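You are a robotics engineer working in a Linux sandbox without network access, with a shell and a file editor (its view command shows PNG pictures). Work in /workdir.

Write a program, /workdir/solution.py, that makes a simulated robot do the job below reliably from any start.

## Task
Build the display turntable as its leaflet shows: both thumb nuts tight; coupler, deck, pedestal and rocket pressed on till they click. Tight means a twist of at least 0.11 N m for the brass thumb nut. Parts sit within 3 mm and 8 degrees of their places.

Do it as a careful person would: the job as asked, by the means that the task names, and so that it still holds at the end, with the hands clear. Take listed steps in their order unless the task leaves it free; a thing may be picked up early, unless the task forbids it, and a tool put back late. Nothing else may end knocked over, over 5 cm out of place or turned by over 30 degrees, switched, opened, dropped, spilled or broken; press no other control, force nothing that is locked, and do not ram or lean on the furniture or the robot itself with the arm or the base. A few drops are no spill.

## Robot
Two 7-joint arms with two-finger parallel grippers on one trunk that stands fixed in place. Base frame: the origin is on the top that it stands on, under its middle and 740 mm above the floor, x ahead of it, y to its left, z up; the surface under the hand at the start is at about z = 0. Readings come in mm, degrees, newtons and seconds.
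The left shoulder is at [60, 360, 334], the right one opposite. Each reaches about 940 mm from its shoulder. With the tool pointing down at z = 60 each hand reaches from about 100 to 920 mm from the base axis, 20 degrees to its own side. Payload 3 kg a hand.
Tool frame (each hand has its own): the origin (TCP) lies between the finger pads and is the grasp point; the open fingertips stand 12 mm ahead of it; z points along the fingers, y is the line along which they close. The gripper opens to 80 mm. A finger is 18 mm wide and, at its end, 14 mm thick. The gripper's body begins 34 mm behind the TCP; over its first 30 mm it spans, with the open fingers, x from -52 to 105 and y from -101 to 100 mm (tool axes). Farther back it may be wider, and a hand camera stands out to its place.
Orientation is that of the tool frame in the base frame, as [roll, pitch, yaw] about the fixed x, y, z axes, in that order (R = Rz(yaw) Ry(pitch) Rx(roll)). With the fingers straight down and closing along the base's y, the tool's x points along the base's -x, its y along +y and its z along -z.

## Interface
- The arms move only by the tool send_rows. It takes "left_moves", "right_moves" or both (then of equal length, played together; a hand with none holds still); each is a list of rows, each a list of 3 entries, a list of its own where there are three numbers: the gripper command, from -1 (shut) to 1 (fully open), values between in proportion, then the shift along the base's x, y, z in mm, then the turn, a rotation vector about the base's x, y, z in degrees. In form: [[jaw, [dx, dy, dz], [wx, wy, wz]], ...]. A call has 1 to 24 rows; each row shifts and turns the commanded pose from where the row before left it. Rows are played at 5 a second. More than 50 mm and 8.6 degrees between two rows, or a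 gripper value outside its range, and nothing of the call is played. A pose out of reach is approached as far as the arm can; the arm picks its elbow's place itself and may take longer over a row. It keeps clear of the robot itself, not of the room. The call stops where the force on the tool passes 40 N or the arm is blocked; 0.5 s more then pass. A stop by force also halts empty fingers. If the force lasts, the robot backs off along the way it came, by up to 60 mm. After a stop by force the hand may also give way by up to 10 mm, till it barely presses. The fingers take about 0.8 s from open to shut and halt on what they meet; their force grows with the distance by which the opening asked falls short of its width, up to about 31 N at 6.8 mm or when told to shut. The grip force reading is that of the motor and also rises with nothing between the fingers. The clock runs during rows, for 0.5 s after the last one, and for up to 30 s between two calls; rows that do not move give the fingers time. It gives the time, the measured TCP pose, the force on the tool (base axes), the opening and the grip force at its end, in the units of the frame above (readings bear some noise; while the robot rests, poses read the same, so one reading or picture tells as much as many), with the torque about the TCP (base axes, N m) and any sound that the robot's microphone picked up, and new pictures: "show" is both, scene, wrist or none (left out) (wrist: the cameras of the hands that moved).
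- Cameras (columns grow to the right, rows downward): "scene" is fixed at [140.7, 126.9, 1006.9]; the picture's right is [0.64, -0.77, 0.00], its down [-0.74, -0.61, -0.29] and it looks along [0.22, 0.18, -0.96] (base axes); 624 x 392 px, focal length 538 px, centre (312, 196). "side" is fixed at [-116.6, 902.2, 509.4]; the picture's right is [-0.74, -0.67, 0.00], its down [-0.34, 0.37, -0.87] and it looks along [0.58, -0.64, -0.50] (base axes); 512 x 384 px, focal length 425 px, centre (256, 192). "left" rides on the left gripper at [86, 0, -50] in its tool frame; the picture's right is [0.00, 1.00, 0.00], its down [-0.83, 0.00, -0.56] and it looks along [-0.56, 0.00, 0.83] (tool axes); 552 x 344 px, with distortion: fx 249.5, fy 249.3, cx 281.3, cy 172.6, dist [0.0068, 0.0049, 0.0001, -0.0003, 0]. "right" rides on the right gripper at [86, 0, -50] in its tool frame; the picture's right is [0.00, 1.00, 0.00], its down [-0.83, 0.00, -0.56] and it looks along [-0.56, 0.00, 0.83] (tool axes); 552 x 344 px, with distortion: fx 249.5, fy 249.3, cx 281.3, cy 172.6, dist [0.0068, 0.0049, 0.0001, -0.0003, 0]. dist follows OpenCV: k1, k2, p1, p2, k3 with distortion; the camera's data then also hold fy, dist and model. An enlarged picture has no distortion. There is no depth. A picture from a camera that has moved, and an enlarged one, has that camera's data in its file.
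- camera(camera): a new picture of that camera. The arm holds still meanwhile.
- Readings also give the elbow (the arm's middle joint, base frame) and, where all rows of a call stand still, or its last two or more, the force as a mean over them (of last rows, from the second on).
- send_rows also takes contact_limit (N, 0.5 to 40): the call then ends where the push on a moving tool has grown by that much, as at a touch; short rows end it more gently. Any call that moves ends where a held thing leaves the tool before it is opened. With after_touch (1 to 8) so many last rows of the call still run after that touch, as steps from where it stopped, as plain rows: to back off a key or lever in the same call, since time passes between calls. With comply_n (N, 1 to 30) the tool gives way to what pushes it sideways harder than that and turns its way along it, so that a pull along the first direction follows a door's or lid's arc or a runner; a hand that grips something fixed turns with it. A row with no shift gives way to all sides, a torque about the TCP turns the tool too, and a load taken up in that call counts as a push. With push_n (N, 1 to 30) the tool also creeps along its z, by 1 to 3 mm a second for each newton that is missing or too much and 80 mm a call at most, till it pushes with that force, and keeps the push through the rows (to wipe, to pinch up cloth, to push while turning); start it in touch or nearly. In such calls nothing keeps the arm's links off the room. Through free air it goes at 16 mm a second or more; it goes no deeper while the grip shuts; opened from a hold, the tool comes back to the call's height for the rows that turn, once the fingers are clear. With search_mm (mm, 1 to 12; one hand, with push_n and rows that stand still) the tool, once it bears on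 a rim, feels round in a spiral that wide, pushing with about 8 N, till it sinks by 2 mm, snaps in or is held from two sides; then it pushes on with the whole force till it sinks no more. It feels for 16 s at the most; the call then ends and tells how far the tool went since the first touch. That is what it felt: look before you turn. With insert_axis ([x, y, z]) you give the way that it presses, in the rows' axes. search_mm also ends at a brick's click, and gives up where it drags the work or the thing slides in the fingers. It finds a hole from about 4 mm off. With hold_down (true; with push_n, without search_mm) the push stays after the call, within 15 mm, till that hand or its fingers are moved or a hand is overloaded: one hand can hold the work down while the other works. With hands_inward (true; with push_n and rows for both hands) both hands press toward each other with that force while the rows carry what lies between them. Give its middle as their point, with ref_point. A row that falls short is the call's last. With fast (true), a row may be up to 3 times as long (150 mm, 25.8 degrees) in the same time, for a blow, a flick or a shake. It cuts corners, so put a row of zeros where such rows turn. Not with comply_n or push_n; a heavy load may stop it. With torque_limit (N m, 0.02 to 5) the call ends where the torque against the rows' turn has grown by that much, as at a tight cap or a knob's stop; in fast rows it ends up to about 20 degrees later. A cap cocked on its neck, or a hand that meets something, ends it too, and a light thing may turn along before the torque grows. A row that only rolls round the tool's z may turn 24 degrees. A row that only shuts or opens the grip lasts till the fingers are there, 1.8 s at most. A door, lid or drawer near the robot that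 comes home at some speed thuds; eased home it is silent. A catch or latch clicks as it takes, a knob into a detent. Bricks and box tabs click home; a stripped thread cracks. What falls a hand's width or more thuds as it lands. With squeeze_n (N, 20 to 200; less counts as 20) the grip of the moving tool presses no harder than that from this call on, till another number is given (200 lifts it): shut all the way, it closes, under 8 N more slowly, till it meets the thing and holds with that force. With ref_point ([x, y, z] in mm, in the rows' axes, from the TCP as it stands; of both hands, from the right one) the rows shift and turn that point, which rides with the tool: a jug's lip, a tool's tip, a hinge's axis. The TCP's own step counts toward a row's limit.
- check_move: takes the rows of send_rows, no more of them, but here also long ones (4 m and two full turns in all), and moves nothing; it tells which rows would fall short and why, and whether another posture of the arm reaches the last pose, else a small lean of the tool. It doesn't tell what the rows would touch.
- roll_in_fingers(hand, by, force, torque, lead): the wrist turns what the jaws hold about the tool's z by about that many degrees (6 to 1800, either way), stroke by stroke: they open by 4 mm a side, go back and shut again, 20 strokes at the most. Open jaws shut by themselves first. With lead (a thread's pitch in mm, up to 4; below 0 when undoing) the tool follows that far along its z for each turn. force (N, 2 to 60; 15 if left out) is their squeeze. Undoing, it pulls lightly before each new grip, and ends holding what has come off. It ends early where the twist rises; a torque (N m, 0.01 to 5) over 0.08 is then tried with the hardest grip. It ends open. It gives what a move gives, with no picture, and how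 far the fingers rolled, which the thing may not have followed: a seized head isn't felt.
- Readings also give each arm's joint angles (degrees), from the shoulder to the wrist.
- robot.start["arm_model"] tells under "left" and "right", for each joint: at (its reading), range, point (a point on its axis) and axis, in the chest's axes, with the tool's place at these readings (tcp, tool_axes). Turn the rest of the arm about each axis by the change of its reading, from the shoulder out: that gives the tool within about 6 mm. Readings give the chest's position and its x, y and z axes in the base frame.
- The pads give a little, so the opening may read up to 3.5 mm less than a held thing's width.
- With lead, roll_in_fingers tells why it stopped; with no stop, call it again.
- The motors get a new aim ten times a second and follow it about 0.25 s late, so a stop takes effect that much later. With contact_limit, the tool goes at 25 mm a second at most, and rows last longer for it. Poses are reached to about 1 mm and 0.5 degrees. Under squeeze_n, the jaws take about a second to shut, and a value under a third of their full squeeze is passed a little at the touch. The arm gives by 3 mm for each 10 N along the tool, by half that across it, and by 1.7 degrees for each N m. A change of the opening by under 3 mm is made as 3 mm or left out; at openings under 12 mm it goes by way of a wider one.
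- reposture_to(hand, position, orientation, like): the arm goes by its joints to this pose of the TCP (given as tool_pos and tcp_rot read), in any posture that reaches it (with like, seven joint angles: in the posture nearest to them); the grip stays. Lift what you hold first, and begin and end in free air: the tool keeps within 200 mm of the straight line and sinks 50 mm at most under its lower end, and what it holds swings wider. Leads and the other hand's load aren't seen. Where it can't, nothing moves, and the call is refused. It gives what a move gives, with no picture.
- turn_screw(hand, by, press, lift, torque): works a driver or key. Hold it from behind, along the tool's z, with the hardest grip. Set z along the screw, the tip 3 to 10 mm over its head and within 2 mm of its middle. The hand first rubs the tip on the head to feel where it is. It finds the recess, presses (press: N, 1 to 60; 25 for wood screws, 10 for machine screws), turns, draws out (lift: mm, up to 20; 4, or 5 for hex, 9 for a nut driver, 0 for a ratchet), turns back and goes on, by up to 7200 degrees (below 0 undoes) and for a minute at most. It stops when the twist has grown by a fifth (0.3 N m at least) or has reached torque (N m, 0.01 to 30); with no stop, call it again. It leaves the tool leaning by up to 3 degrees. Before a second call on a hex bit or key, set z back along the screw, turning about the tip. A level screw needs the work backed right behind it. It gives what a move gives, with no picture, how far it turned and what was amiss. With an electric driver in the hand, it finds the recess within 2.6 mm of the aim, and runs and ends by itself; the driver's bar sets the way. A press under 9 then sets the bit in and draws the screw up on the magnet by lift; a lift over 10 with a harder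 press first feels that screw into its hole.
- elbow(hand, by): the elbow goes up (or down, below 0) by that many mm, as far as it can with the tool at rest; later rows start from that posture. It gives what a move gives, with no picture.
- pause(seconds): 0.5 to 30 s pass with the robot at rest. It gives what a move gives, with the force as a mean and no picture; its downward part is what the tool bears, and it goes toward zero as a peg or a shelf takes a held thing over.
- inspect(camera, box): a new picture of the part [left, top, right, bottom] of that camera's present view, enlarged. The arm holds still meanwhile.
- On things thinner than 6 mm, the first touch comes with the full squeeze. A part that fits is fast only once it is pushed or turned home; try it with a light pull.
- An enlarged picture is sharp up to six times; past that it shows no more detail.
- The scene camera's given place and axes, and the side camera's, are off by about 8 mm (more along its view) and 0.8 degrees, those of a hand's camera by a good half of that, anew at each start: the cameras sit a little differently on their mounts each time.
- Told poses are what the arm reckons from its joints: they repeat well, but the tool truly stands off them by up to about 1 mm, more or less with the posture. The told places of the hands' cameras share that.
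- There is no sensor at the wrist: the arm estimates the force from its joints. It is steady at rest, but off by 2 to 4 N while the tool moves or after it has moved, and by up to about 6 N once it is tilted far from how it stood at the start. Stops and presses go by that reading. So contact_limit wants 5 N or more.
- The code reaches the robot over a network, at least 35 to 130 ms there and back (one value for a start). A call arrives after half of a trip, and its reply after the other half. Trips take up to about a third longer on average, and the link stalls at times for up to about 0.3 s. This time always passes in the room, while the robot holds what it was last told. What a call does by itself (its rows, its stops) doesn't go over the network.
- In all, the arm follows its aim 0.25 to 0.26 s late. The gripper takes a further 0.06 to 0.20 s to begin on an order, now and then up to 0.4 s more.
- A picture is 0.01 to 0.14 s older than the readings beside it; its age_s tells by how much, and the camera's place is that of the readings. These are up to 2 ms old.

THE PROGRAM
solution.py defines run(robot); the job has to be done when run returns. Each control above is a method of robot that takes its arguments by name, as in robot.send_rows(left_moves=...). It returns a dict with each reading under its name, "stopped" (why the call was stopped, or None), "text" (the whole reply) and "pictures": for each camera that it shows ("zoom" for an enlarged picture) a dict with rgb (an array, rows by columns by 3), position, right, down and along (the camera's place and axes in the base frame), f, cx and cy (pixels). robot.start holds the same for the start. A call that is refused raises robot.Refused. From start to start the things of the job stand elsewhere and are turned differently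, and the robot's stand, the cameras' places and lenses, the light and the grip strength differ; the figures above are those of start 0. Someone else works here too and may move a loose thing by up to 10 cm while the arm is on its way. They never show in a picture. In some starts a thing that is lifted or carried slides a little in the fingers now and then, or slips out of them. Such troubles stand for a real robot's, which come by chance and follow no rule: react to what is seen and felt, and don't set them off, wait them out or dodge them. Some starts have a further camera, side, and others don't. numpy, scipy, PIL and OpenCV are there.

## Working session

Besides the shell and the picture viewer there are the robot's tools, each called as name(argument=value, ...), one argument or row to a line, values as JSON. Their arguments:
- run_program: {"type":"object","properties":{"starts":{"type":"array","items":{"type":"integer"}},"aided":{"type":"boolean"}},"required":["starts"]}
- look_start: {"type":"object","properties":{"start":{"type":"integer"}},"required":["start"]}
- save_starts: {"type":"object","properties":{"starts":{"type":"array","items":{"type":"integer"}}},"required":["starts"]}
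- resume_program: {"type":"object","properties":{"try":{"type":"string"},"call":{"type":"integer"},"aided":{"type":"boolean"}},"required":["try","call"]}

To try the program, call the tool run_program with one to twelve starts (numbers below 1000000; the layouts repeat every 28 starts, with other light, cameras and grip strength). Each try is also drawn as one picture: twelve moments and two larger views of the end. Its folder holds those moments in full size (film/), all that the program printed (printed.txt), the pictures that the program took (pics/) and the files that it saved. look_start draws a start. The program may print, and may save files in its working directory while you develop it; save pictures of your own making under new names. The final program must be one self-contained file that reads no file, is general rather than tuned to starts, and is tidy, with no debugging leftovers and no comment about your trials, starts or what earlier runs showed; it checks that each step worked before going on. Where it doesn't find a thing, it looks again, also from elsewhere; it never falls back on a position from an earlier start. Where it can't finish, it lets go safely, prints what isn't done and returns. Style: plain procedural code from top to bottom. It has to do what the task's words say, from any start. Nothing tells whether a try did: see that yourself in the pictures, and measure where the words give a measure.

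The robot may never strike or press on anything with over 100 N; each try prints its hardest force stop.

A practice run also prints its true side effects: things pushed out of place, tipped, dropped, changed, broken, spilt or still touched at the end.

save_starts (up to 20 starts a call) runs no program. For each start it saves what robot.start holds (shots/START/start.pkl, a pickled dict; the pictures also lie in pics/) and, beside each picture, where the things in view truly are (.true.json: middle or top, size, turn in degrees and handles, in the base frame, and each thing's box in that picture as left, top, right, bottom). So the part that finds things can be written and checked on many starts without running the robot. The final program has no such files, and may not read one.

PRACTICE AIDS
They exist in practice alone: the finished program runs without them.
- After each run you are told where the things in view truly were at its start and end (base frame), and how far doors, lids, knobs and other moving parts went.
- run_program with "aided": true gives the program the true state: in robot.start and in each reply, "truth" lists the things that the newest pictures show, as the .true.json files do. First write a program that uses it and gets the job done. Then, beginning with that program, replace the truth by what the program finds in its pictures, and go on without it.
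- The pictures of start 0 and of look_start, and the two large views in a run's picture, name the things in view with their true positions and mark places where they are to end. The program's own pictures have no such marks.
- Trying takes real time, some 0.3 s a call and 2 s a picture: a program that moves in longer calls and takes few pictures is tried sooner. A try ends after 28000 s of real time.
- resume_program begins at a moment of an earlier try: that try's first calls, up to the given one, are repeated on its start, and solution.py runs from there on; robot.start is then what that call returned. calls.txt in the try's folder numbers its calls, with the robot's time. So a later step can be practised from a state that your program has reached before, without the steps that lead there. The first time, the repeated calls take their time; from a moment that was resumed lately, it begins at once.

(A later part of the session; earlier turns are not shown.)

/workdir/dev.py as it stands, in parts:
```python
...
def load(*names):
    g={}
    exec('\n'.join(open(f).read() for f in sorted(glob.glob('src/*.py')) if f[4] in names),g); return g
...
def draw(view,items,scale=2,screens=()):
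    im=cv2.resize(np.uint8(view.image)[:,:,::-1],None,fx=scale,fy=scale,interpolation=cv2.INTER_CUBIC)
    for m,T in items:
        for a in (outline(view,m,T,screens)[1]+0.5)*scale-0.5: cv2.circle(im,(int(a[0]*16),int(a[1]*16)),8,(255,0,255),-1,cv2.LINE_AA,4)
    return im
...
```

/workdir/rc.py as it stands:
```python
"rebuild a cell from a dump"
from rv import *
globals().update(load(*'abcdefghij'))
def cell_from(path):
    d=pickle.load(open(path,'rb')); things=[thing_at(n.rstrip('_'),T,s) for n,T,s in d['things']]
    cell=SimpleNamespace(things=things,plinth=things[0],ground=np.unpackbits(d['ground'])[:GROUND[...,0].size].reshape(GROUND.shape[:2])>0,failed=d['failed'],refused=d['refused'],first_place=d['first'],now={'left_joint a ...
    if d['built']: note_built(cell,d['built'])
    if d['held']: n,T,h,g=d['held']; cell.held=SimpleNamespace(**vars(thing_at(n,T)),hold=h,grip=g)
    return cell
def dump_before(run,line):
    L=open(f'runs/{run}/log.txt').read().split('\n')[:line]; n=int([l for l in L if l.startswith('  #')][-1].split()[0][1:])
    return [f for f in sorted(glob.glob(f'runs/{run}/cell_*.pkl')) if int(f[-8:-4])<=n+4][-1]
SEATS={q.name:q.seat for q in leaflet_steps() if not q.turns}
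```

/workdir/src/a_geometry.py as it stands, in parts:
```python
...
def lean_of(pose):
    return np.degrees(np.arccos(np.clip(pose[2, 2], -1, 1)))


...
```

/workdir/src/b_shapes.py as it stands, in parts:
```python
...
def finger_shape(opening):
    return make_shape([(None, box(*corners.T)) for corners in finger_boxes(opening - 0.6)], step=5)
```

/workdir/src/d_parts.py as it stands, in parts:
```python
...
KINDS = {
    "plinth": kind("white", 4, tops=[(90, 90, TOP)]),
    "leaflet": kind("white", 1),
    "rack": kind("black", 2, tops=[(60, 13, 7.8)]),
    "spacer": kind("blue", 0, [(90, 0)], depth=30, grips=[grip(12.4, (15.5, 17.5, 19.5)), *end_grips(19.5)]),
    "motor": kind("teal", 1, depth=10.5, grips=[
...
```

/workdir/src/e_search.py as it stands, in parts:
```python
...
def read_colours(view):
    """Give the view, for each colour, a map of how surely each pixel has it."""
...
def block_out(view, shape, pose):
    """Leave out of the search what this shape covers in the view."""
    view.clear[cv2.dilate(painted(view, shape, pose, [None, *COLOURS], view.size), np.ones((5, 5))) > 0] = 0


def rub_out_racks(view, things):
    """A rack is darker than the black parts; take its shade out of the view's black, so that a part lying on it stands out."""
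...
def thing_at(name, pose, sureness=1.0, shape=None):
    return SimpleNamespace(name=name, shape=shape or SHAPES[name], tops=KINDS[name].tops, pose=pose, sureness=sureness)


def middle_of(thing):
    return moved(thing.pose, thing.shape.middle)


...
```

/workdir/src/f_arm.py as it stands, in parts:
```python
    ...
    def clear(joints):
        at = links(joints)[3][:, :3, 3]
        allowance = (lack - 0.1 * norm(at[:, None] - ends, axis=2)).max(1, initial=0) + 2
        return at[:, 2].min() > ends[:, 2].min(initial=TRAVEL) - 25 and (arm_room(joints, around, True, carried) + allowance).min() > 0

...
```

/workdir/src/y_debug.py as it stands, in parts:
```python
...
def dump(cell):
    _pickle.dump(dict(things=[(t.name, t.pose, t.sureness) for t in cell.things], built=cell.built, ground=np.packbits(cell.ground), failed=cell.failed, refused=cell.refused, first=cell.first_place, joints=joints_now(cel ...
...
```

```bash
cd /workdir; export OMP_NUM_THREADS=1 OPENBLAS_NUM_THREADS=1; cat > rs.py <<'E'
"replay study dumps"
from rc import *
FS=finger_shape(80)
def load_study(path):
    d=pickle.load(open(path,'rb')); things=[thing_at(n.rstrip('_'),T) for n,T in d['things']]; V=[]
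    for x in d['views']:
        v=SimpleNamespace(**x); v.image=np.float32(cv2.imdecode(x['png'],1)); v.screens=[(FS,v.tool)]; V.append(v)
    th=thing_at(d['name'],d['pose']); c=[(norm(middle_of(th)[:2]-t['centre'][:2]),k) for k,t in enumerate(d['truth'])]
    tr=d['truth'][min(c)[1]] if c and min(c)[0]<35 else None
    return V,th,things,tr,thing_at(d['name'],d['seen'])
def prep(V,th,things):
    for v in V:
        read_colours(v); rub_out_racks(v,things)
        for o in things:
            if o.name!='rack' and KINDS[o.name].colour==KINDS[th.name].colour: block_out(v,o.shape,o.pose)
def strip(V,th,seen,maps=1):
    ims=[draw(v,[(seen.shape,seen.pose)],1) for v in V]
    for v in V[:maps]: C=v.colours; ims.append(np.uint8(255*np.dstack([C[KINDS[th.name].colour],C['wood'],C['steel']+C['white']])*(0.3+0.7*v.clear[...,None])))
    return np.hstack([cv2.resize(im[:,104:448],(260,260),interpolation=cv2.INTER_AREA) for im in ims])
def right(seen,tr): return tr and abs(lean_of(seen.pose)-tr['tilt'])<7 and norm(middle_of(seen)[:2]-tr['centre'][:2])<4 or tr and seen.name=='spacer' and abs(180-lean_of(seen.pose)-tr['tilt'])<7
if __name__=='__main__':
    bad=[]; n=0; last=None
    for f in sorted(glob.glob('runs/045_*/study_*.pkl')):
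        V,th,things,tr,seen=load_study(f); n+=bool(tr)
        if tr and not right(seen,tr):
            key=(f[:18],th.name,tuple(tr['centre']))
            if key!=last: bad.append(f); print(f[14:],th.name,tr['centre'],tr['tilt'],'guess',middle_of(th).round(),round(lean_of(th.pose)),'seen',middle_of(seen).round(),round(lean_of(seen.pose)))
            last=key
    print(n); pickle.dump(bad,open('v/bad.pkl','wb'))
E
python rs.py; ls runs/045_*/study_*.pkl | wc -l
```

```text
280/study_0391.pkl pedestal [454.0, 270.0, 17.0] 131 guess [464. 247.  17.] 131 seen [442. 270.  34.] 85
283/study_0613.pkl post [484.0, 416.0, 10.0] 90 guess [481. 403.  10.] 90 seen [472. 418.   8.] 16
283/study_0668.pkl post [489.0, 427.0, 21.0] 0 guess [490. 432.  21.] 0 seen [492. 434.  18.] 24
284/study_0124.pkl nut [456.0, 24.0, 78.0] 179 guess [456.  24.   6.] 180 seen [456.  24.   2.] 1
284/study_0470.pkl spacer [493.0, 262.0, 10.0] 0 guess [512. 279.   6.] 90 seen [512. 279.   5.] 90
285/study_0165.pkl nut [397.0, 169.0, 7.0] 180 guess [394. 168.   6.] 0 seen [396. 168.   1.] 1
285/study_0214.pkl nut [436.0, 227.0, 77.0] 176 guess [431. 228.   6.] 0 seen [435. 226.   0.] 2
286/study_0249.pkl post [220.0, -65.0, 14.0] 90 guess [221. -64.  14.] 90 seen [222. -61.  20.] 9
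286/study_0533.pkl nut [402.0, 194.0, 7.0] 180 guess [401. 193.   6.] 180 seen [402. 194.   5.] 102
286/study_0666.pkl nut [442.0, 358.0, 7.0] 180 guess [440. 362.   9.] 90 seen [441. 357.   2.] 1
287/study_0633.pkl motor [363.0, -25.0, 18.0] 0 guess [364. -24.  17.] 0 seen [357. -17.   9.] 99
293/study_0088.pkl motor [336.0, 318.0, 18.0] 0 guess [333. 316.  17.] 0 seen [329. 314.   5.] 128
298/study_0084.pkl post [473.0, 204.0, 10.0] 90 guess [473. 203.  10.] 90 seen [472. 202.  12.] 77
298/study_0271.pkl motor [259.0, 270.0, 18.0] 0 guess [259. 270.  17.] 0 seen [259. 264.  10.] 72
304/study_0690.pkl pedestal [440.0, -133.0, 17.0] 131 guess [ 424. -142.   22.] 90 seen [ 442. -133.   21.] 117
140
229
```

```bash
cd /workdir; export OMP_NUM_THREADS=1 OPENBLAS_NUM_THREADS=1; cat > t44.py <<'E'
from rs import *
rows=[]
for k in sys.argv[1:]:
    V,th,things,tr,seen=load_study(f'runs/045_start{k[:3]}/study_{int(k[4:]):04d}.pkl'); prep(V,th,things); rows.append(strip(V,th,seen,2))
cv2.imwrite('v/a.png',np.vstack(rows))
E
python t44.py 280/391 283/613 285/165 286/249 286/533 287/633 298/84
```

```text
(no output)
```

View /workdir/v/a.png

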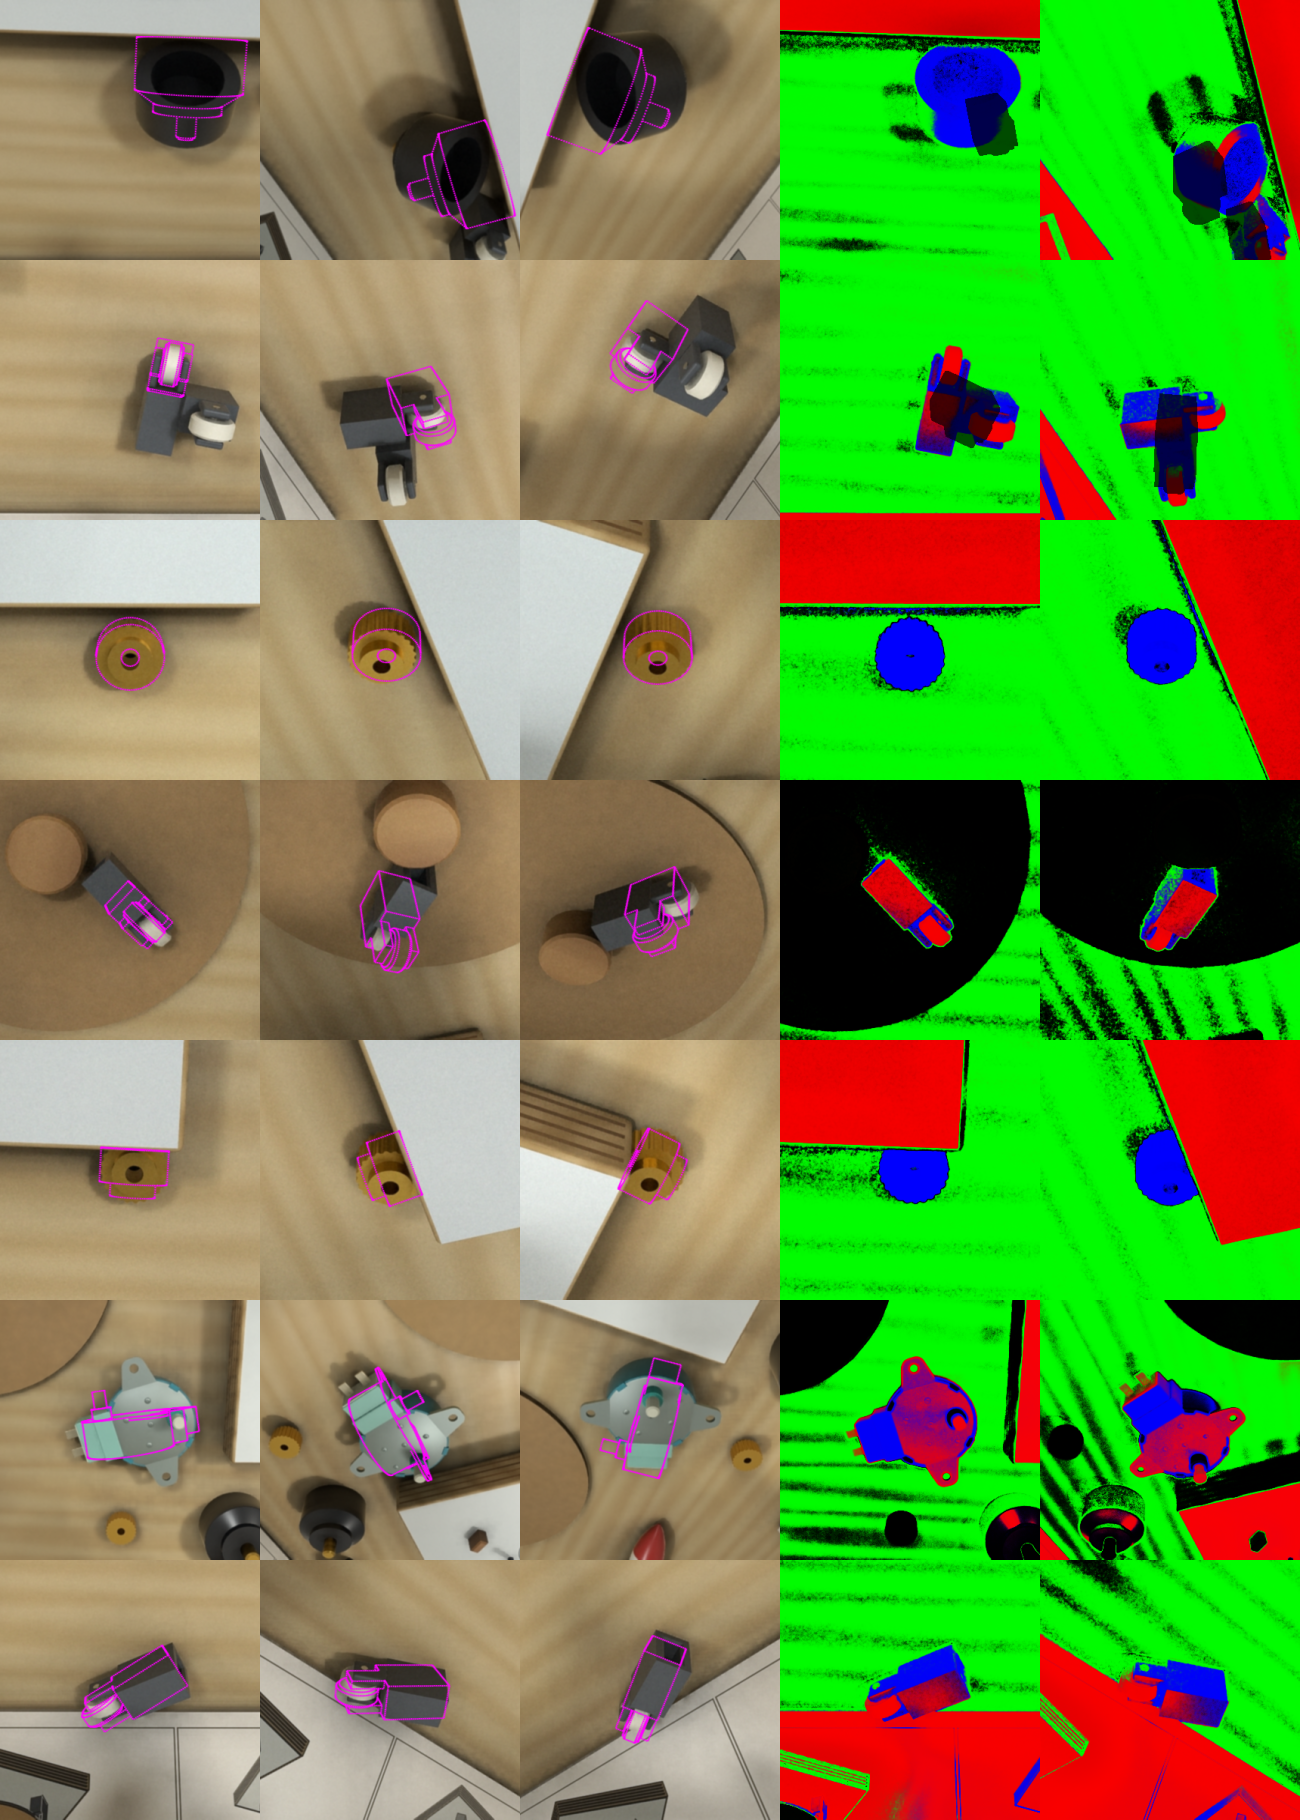

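```bash
cd /workdir; cat build.sh; wc -l src/*
```

```text
#!/bin/bash
# ./build.sh -> solution.py with logging; ./build.sh final -> the tidy one
if [ "$1" = final ]; then cat src/[a-x]_*.py | grep -v '#dbg$' > solution.py; else cat src/[a-y]_*.py > solution.py; fi
python -m py_compile solution.py && wc -l solution.py
    81 src/a_geometry.py
   138 src/b_shapes.py
    94 src/c_vision.py
    60 src/d_parts.py
   300 src/e_search.py
   208 src/f_arm.py
   249 src/g_planning.py
   128 src/h_motion.py
   288 src/i_looking.py
   353 src/j_handling.py
    44 src/y_debug.py
    67 src/z_drop.py
  2010 total
```

```bash
cd /workdir; cat src/a_geometry.py src/b_shapes.py src/c_vision.py
```

```text
"""Build the display turntable: spacers, motor, thumb nuts, roller posts, coupler, deck, pedestal, rocket.

Every part has a small solid model. The hand cameras find the parts by matching these models to the
pictures, and each move is checked against them before it is made. Lengths are in mm and angles in
degrees; a pose is a 4 x 4 matrix in the base frame.
"""
from itertools import chain, product
from types import SimpleNamespace

import cv2
import numpy as np
from numpy.linalg import inv, norm
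from scipy.spatial import ConvexHull, cKDTree
from scipy.spatial.transform import Rotation

UP = np.array([0.0, 0.0, 1.0])


def changed(record, **fields):
    return SimpleNamespace(**{**vars(record), **fields})


# ---------------------------------------------------------------- poses

def unit(v):
    return v / np.maximum(norm(v, axis=-1, keepdims=True), 1e-9)


def cross(a, b):
    """As numpy's, but much quicker for small arrays."""
    return a.take((1, 2, 0), -1) * b.take((2, 0, 1), -1) - a.take((2, 0, 1), -1) * b.take((1, 2, 0), -1)


def frame(at=(0, 0, 0), turn=(0, 0, 0)):
    pose = np.eye(4)
    pose[:3, :3] = cv2.Rodrigues(np.radians(np.array(turn, float)))[0]
    pose[:3, 3] = at
    return pose


def spin(angle):
    return frame(turn=(0, 0, angle))


def turning(a, b, about=(0, 0, 0)):
    """The shortest turn, about this point, that takes direction a to direction b."""
    axis = cross(a, b) + (1e-6, 0, 0)
    return frame(about, unit(axis) * np.degrees(np.arctan2(norm(axis), a @ b))) @ frame(-np.array(about))


def directions(count):
    """Unit vectors spread evenly all round."""
    z, angle = np.linspace(1, -1, count), np.arange(count) * np.pi * (3 - np.sqrt(5))
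    return np.c_[np.sqrt(1 - z * z) * np.cos(angle), np.sqrt(1 - z * z) * np.sin(angle), z]


def raised(pose, height):
    return frame((0, 0, height)) @ pose


def pointing_down(at, yaw, pitch=0):
    """A tool pose. With a pitch above 0 the hand leans away from its camera, which then rides high."""
    return frame(at, (0, 0, yaw)) @ frame(turn=(0, 180 + pitch, 0))


def moved(pose, points):
    return np.asarray(points, float) @ pose[:3, :3].T + pose[:3, 3]


def turn_of(pose):
    return Rotation.from_matrix(pose[:3, :3]).as_rotvec(degrees=True)


def lean_of(pose):
    return np.degrees(np.arccos(np.clip(pose[2, 2], -1, 1)))


def apart(a, b):
    """The distance and the angle between two poses."""
    return norm(a[:3, 3] - b[:3, 3]), norm(turn_of(inv(a) @ b))


# ---------------------------------------------------------------- solid models

def box(xs, ys, zs):
    return np.array([[x, y, z] for x in xs for y in ys for z in zs], float)


def ring(radius, z, at=(0, 0)):
    count = int(np.clip(4 * np.ceil(2.6 * np.sqrt(radius)), 16, 96))
    angle = np.arange(count) * 2 * np.pi / count
    radius *= 2 / (1 + np.cos(np.pi / count))
    return np.c_[at[0] + radius * np.cos(angle), at[1] + radius * np.sin(angle), np.full(count, float(z))]


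def lathe(profile, at=(0, 0)):
    widest = max(radius for radius, _ in profile)
    return np.vstack([(ring(widest, 0) * radius / widest) + [*at, z] for radius, z in profile])


def fourfold(colour, points, first=0):
    return [(colour, moved(spin(first + 90 * k), points)) for k in range(4)]


def inside(planes, points):
    return (points @ planes[:, :3].T + planes[:, 3]).max(1) < 0


def edge_rows(a, b, normal_1, normal_2, step):
    """Points along an edge, each with the edge's way, its two face normals and its share of the length."""
    count = max(1, round(norm(b - a) / step))
    points = a + (np.arange(count)[:, None] + 0.5) / count * (b - a)
    return np.c_[points, np.tile([*unit(b - a), *normal_1, *normal_2, norm(b - a) / count], (count, 1))]


def make_shape(solids, marks=(), step=1.0):
    """A model from convex solids (colour, corners) and flat marks (corners, normal).

    A solid without a colour takes up room and hides things, but is not looked for in a picture.
    """
    hulls = [ConvexHull(points) for _, points in solids]
    planes = [np.unique(hull.equations.round(5), axis=0) for hull in hulls]
    edges, skin = [np.zeros((0, 13))], []
    for k, ((colour, points), hull) in enumerate(zip(solids, hulls)):
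        normals, rows = hull.equations[:, :3], []
        for i, (corners, neighbours) in enumerate(zip(hull.simplices, hull.neighbors)):
            n = int(np.ptp(points[corners], axis=0).max() / (3 * step)) + 1
            skin.append(np.array([(a, b, n - a - b) for a in range(n + 1) for b in range(n + 1 - a)]) @ points[corners] / n)
            rows += [edge_rows(*points[np.delete(corners, c)], normals[i], normals[j], step)
                     for c, j in enumerate(neighbours) if j > i and normals[i] @ normals[j] < 0.99999]
        rows = np.vstack(rows)
        for other in [planes[j] for j in range(len(solids)) if j != k and solids[j][0] == colour]:
            at, a, b = rows[:, :3], 0.3 * rows[:, 6:9], 0.3 * rows[:, 9:12]
            seam = (inside(other, at + a - b) | inside(other, at - a + b)) & ~inside(other, at + a + b)
            rows = rows[~seam]
        if colour:
            edges.append(rows)
    for points, normal in marks:
        edges += [edge_rows(a, b, normal, normal, step) for a, b in zip(points, np.roll(points, -1, 0))]
    edges, skin = np.vstack(edges), np.vstack(skin)
    bend = (edges[:, 6:9] * edges[:, 9:12]).sum(1)
    corners = np.vstack([points for _, points in solids])
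    middle = (corners.min(0) + corners.max(0)) / 2
    return SimpleNamespace(
        solids=solids, marks=list(marks), planes=planes, corners=corners, middle=middle,
        radius=norm(corners - middle, axis=1).max(), at=edges[:, :3], way=edges[:, 3:6], normal_1=edges[:, 6:9],
        normal_2=edges[:, 9:12], length=edges[:, 12], sharp=(bend < 0.8) | (bend > 0.99999),
        skin=skin[np.unique((skin / (2 * step)).round(), axis=0, return_index=True)[1]])


def joined(pieces):
    """One model of several pieces, each given as (shape, pose)."""
    return make_shape([(colour, moved(pose, points)) for shape, pose in pieces for colour, points in shape.solids],
                      [(moved(pose, points), pose[:3, :3] @ normal) for shape, pose in pieces for points, normal in shape.marks], 1.2)


def falls_of(shape):
    """Many ways up in which the shape could be let go on a level top, and for each the way up in which it comes to rest."""
    weight = np.average([points.mean(0) for _, points in shape.solids], 0, [ConvexHull(points).volume for _, points in shape.solids])
    ups = np.r_[directions(4000), -np.unique(ConvexHull(shape.corners).equations[:, :3].round(4), axis=0)]
    height, tree = (ups @ (weight - shape.corners).T).max(1), cKDTree(ups)
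    distance, near = tree.query(ups, 25)
    onward = near[np.arange(len(ups)), ((height[near] - height[:, None]) / (distance + 1e-3)).argmin(1)]
    for _ in range(8):
        onward = onward[onward]
    return SimpleNamespace(starts=tree, ends=ups[onward])


def bore(radius, top):
    return [(ring(radius, top), UP), (ring(radius, 0), -UP)]


TOP = 26.5
STUDS = [(14, 31.5), (14, -31.5)]
STUD_SOLIDS = [("black", lathe([(1.95, TOP), (1.95, 55.7), (1.3, 56.5)], at)) for at in STUDS]
FIN = np.array([[x, y, z] for x, z in ((8, 8.2), (22.1, -0.5), (22.1, 12.2), (11, 30)) for y in (-1, 1)])
SHAPES = {
    "plinth": make_shape(
        [(None, box((-90, 90), (-90, 90), (0, TOP - 0.5))), ("white", box((-88.8, 88.8), (-88.8, 88.8), (TOP - 0.3, TOP)))]
        + STUD_SOLIDS + fourfold("card", box((65, 71), (-6, 6), (TOP, TOP + 8.8)), 45), step=1.2),
    "spacer": make_shape([("blue", lathe([(6.2, 0), (6.2, 19.5)]))], bore(2.35, 19.5), 0.6),
    "motor": make_shape(
        [("teal", lathe([(24, 0), (24, 19.5)])), ("teal", lathe([(5.1, 19.5), (5.1, 25.5)], (-14, 0))),
         ("teal", lathe([(3.3, 25.5), (3.3, 34.7)], (-14, 0))), ("teal", box((18.5, 29.4), (-13.2, 13.2), (0.6, 18.4))),
         ("teal", box((29.4, 39.3), (-11.5, 11.5), (4, 18.4))), (None, box((39.3, 47), (-8, 8), (10, 12)))]
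        + [("teal", np.r_[lathe([(5.9, 18), (5.9, 19.5)], (0, side * 31.2)), box((-9.5, 9.5), (side * 21.3,), (18, 19.5))])
           for side in (1, -1)], [(ring(2.37, 19.5, (0, side * 31.5)), UP) for side in (1, -1)], 0.8),
    "nut": make_shape([("brass", lathe([(9, 3.7), (9, 12.7)])), ("brass", lathe([(6, 0), (6, 3.7)]))], bore(2.35, 12.7), 0.6),
    "post": make_shape(
        [("black", box((-10, 10), (-7, 7), (0, 24))),
         ("white", moved(frame((0, 0, 33), (90, 0, 0)), lathe([(7, -3.25), (8, -2.25), (8, 2.25), (7, 3.25)])))]
        + [("black", box((-4.8, 4.8), (side * 3.6, side * 6.8), (24, 36.5))) for side in (1, -1)], step=0.8),
    "coupler": make_shape(
        [("black", lathe([(8.4, 0), (8.4, 10.8)])), ("black", lathe([(10.4, 10.8), (10.4, 13.4)])),
         ("black", lathe([(4.9, 13.4), (4.9, 24.3), (3.7, 25.5)]))]
        + fourfold("black", box((9, 38), (-3.7, 3.7), (10.8, 13.4))), [(ring(3.5, 0), -UP)], 0.8),
    "deck": make_shape([("card", lathe([(80, 0), (80, 4)])), ("card", lathe([(15, 4), (15, 18.6)]))], step=1.5),
    "pedestal": make_shape(
        [("black", lathe([(21.9, 0), (21.9, 21), (14, 26.5)])), ("black", lathe([(14, 26.5), (14, 30)])),
         ("brass", lathe([(4, 30), (4, 40), (3, 41)]))], [(ring(15.3, 0), -UP)]),
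    "rocket": make_shape(
        [("steel", lathe([(9.5, 0), (9.5, 11.6)])), ("white", lathe([(9.5, 11.6), (12.05, 22), (12.55, 40), (12.03, 58)])),
         ("red", lathe([(12.03, 58), (7.86, 74.8), (1.4, 86.6)]))] + fourfold("red", FIN), [(ring(4.33, 0), -UP)]),
    "rack": make_shape([("black", box((-60.5, 60.5), (-13.5, 13.5), (0, 7.8)))]
                       + [(None, lathe([(1.55, 7.8), (1.55, 13.4)], (x, 0))) for x in (-45, -15, 15, 45)], step=1.2),
    "leaflet": make_shape([("white", np.array([[x, y + d, z] for x in (-210, 210) for y, z in ((-96, 0), (90, 265)) for d in (0, 2)]))],
                          step=4),
}


def finger_boxes(opening):
    """The room that the two fingers take up, as (low corner, high corner) in the tool frame."""
    half = opening / 2
    return np.array([np.sort([(-wide, side * half, back), (wide, side * (half + thick), front)], axis=0) for side in (1, -1)
                     for wide, thick, back, front in ((9.2, 14.5, -9, 11.8), (11, 27, -40, -9))])


def finger_shape(opening):
    return make_shape([(None, box(*corners.T)) for corners in finger_boxes(opening - 0.6)], step=5)

# ---------------------------------------------------------------- matching models to pictures

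def project(view, points):
    seen = moved(inv(view.camera), points)
    return seen[..., :2] / np.maximum(seen[..., 2:], 1) * view.f + view.centre


def hidden(shape, points, eye):
    """Which points the shape hides from the eye; all in the shape's frame."""
    rays = eye - points
    points = points + 0.4 * unit(rays)
    covered = np.zeros(len(points), bool)
    for (_, corners), planes in zip(shape.solids, shape.planes):
        middle = corners.mean(0)
        near = np.flatnonzero(norm(cross(middle - points, unit(rays)), axis=1) < norm(corners - middle, axis=1).max())
        slope = rays[near] @ planes[:, :3].T
        reach = -(points[near] @ planes[:, :3].T + planes[:, 3] + 0.03) / np.where(abs(slope) < 1e-9, 1e-9, slope)
        covered[near] |= np.where(slope < 0, reach, 0).max(1, initial=0) < np.where(slope >= 0, reach, 1).min(1, initial=1)
    return covered


def outline(view, shape, pose, screens=()):
    """The edge points of the shape that the view should show: their indices, pixels, normals and weights."""
    eye = moved(inv(pose), view.camera[:3, 3])
    front_1, front_2 = (((eye - shape.at) * normal).sum(1) > 0 for normal in (shape.normal_1, shape.normal_2))
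    index = np.flatnonzero((front_1 != front_2) | (shape.sharp & front_1))
    pixels = project(view, moved(pose, shape.at[index]))
    index = index[((pixels > 4) & (pixels < view.size - 5)).all(1)]
    for screen, place in [(shape, pose), *view.screens, *screens]:
        index = index[~hidden(screen, moved(inv(place) @ pose, shape.at[index]), moved(inv(place), view.camera[:3, 3]))]
    pixels = project(view, moved(pose, shape.at[index]))
    way = unit(project(view, moved(pose, shape.at[index] + 0.1 * shape.way[index])) - pixels)
    return index, pixels, way[:, ::-1] * [-1, 1], shape.length[index] * np.where((front_1 & front_2)[index], 0.4, 1)


def nearest_edges(view, pixels, normals, reach):
    """How far along its normal each pixel has a clear edge, and how clear that is (0 to 1)."""
    steps = np.arange(-reach - 1.5, reach + 1.6, 0.5)
    lines = pixels[:, None] + steps[None, :, None] * normals[:, None]
    beside = (normals[:, ::-1] * [1, -1])[:, None]
    colour = sum(cv2.remap(view.image, np.float32(lines + k * beside), None, cv2.INTER_LINEAR, borderMode=cv2.BORDER_REPLICATE)
                 for k in (-1.5, 0, 1.5)) / 3
    change, steps = norm(colour[:, 4:] - colour[:, :-4], axis=2), steps[3:-3]
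    peak = (change[:, 1:-1] >= change[:, :-2]) & (change[:, 1:-1] > change[:, 2:])
    best = np.argmax(peak * np.sqrt(np.minimum(change[:, 1:-1], 60)) * np.exp(-0.7 * (steps / reach) ** 2), 1)
    each = np.arange(len(pixels))
    before, at, after = (change[each, best + k] for k in range(3))
    fine = 0.25 * np.clip((before - after) / np.minimum(before - 2 * at + after, -1e-6), -1, 1)
    return steps[best] + fine, np.clip((at - 3) / 12, 0, 1) * peak[each, best]


def fit(views, shape, pose, spread, reach, axes=np.eye(3), about=None, screens=()):
    """Move the shape's outline onto the edges in the views; gives its pose and the share of the outline that matches.

    `spread` tells how far it is likely to be shifted along and turned round `axes`, at the model's point `about`.
    """
    pose, total, prior = pose.copy(), np.zeros(6), 1 / np.maximum(spread, 1e-3) ** 2
    for reach in np.geomspace(reach, 0.3, 6):
        pivot = moved(pose, shape.middle if about is None else about)
        rows, whole = [], 0
        for view in views:
            index, pixels, normals, weight = outline(view, shape, pose, screens)
            if len(index):
                points = moved(pose, shape.at[index])
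                seen = moved(inv(view.camera), points)
                pixel_size = seen[:, 2] / view.f
                offset, clear = nearest_edges(view, pixels, normals, max(2, reach / np.median(pixel_size)))
                pull = np.c_[normals, -(normals * seen[:, :2]).sum(1) / seen[:, 2]] @ view.camera[:3, :3].T
                rows.append(np.c_[pull @ axes, np.radians(cross(points - pivot, pull)) @ axes, offset * pixel_size,
                                  clear * weight, pixel_size])
                whole += weight.sum()
        if whole < 10:
            return pose, 0.0
        rows = np.vstack(rows)
        slopes, (offset, weight, pixel_size), step = rows[:, :6], rows[:, 6:].T, np.zeros(6)
        for share in (0.8, 0.5, 0.3, 0.25):
            scale = np.maximum(0.6 * pixel_size, reach * share)
            trust = 0.3 * weight / scale ** 2 / (1 + ((offset - slopes @ step) / scale) ** 2) ** 2
            step = np.linalg.solve(slopes.T @ (slopes * trust[:, None]) + np.diag(prior), slopes.T @ (trust * offset) - prior * total)
        total += step
        pose = frame(pivot + axes @ step[:3], axes @ step[3:]) @ frame(-pivot) @ pose
    return pose, float(weight[abs(offset - slopes @ step) < np.maximum(1.2 * pixel_size, 0.2)].sum() / whole)


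def painted(view, shape, pose, colours, size, corner=(0, 0)):
    """A picture of the shape that holds, at each pixel, 1 + the place of its colour in `colours`."""
    canvas = np.zeros(size[::-1], np.uint8)
    solids = [(colour, moved(pose, points)) for colour, points in shape.solids if colour in colours]
    for colour, points in sorted(solids, key=lambda solid: solid[1][:, 2].mean()):
        hull = cv2.convexHull(np.int32((project(view, points) - corner) * 16))
        cv2.fillConvexPoly(canvas, hull, colours.index(colour) + 1, cv2.LINE_8, 4)
    return canvas
```

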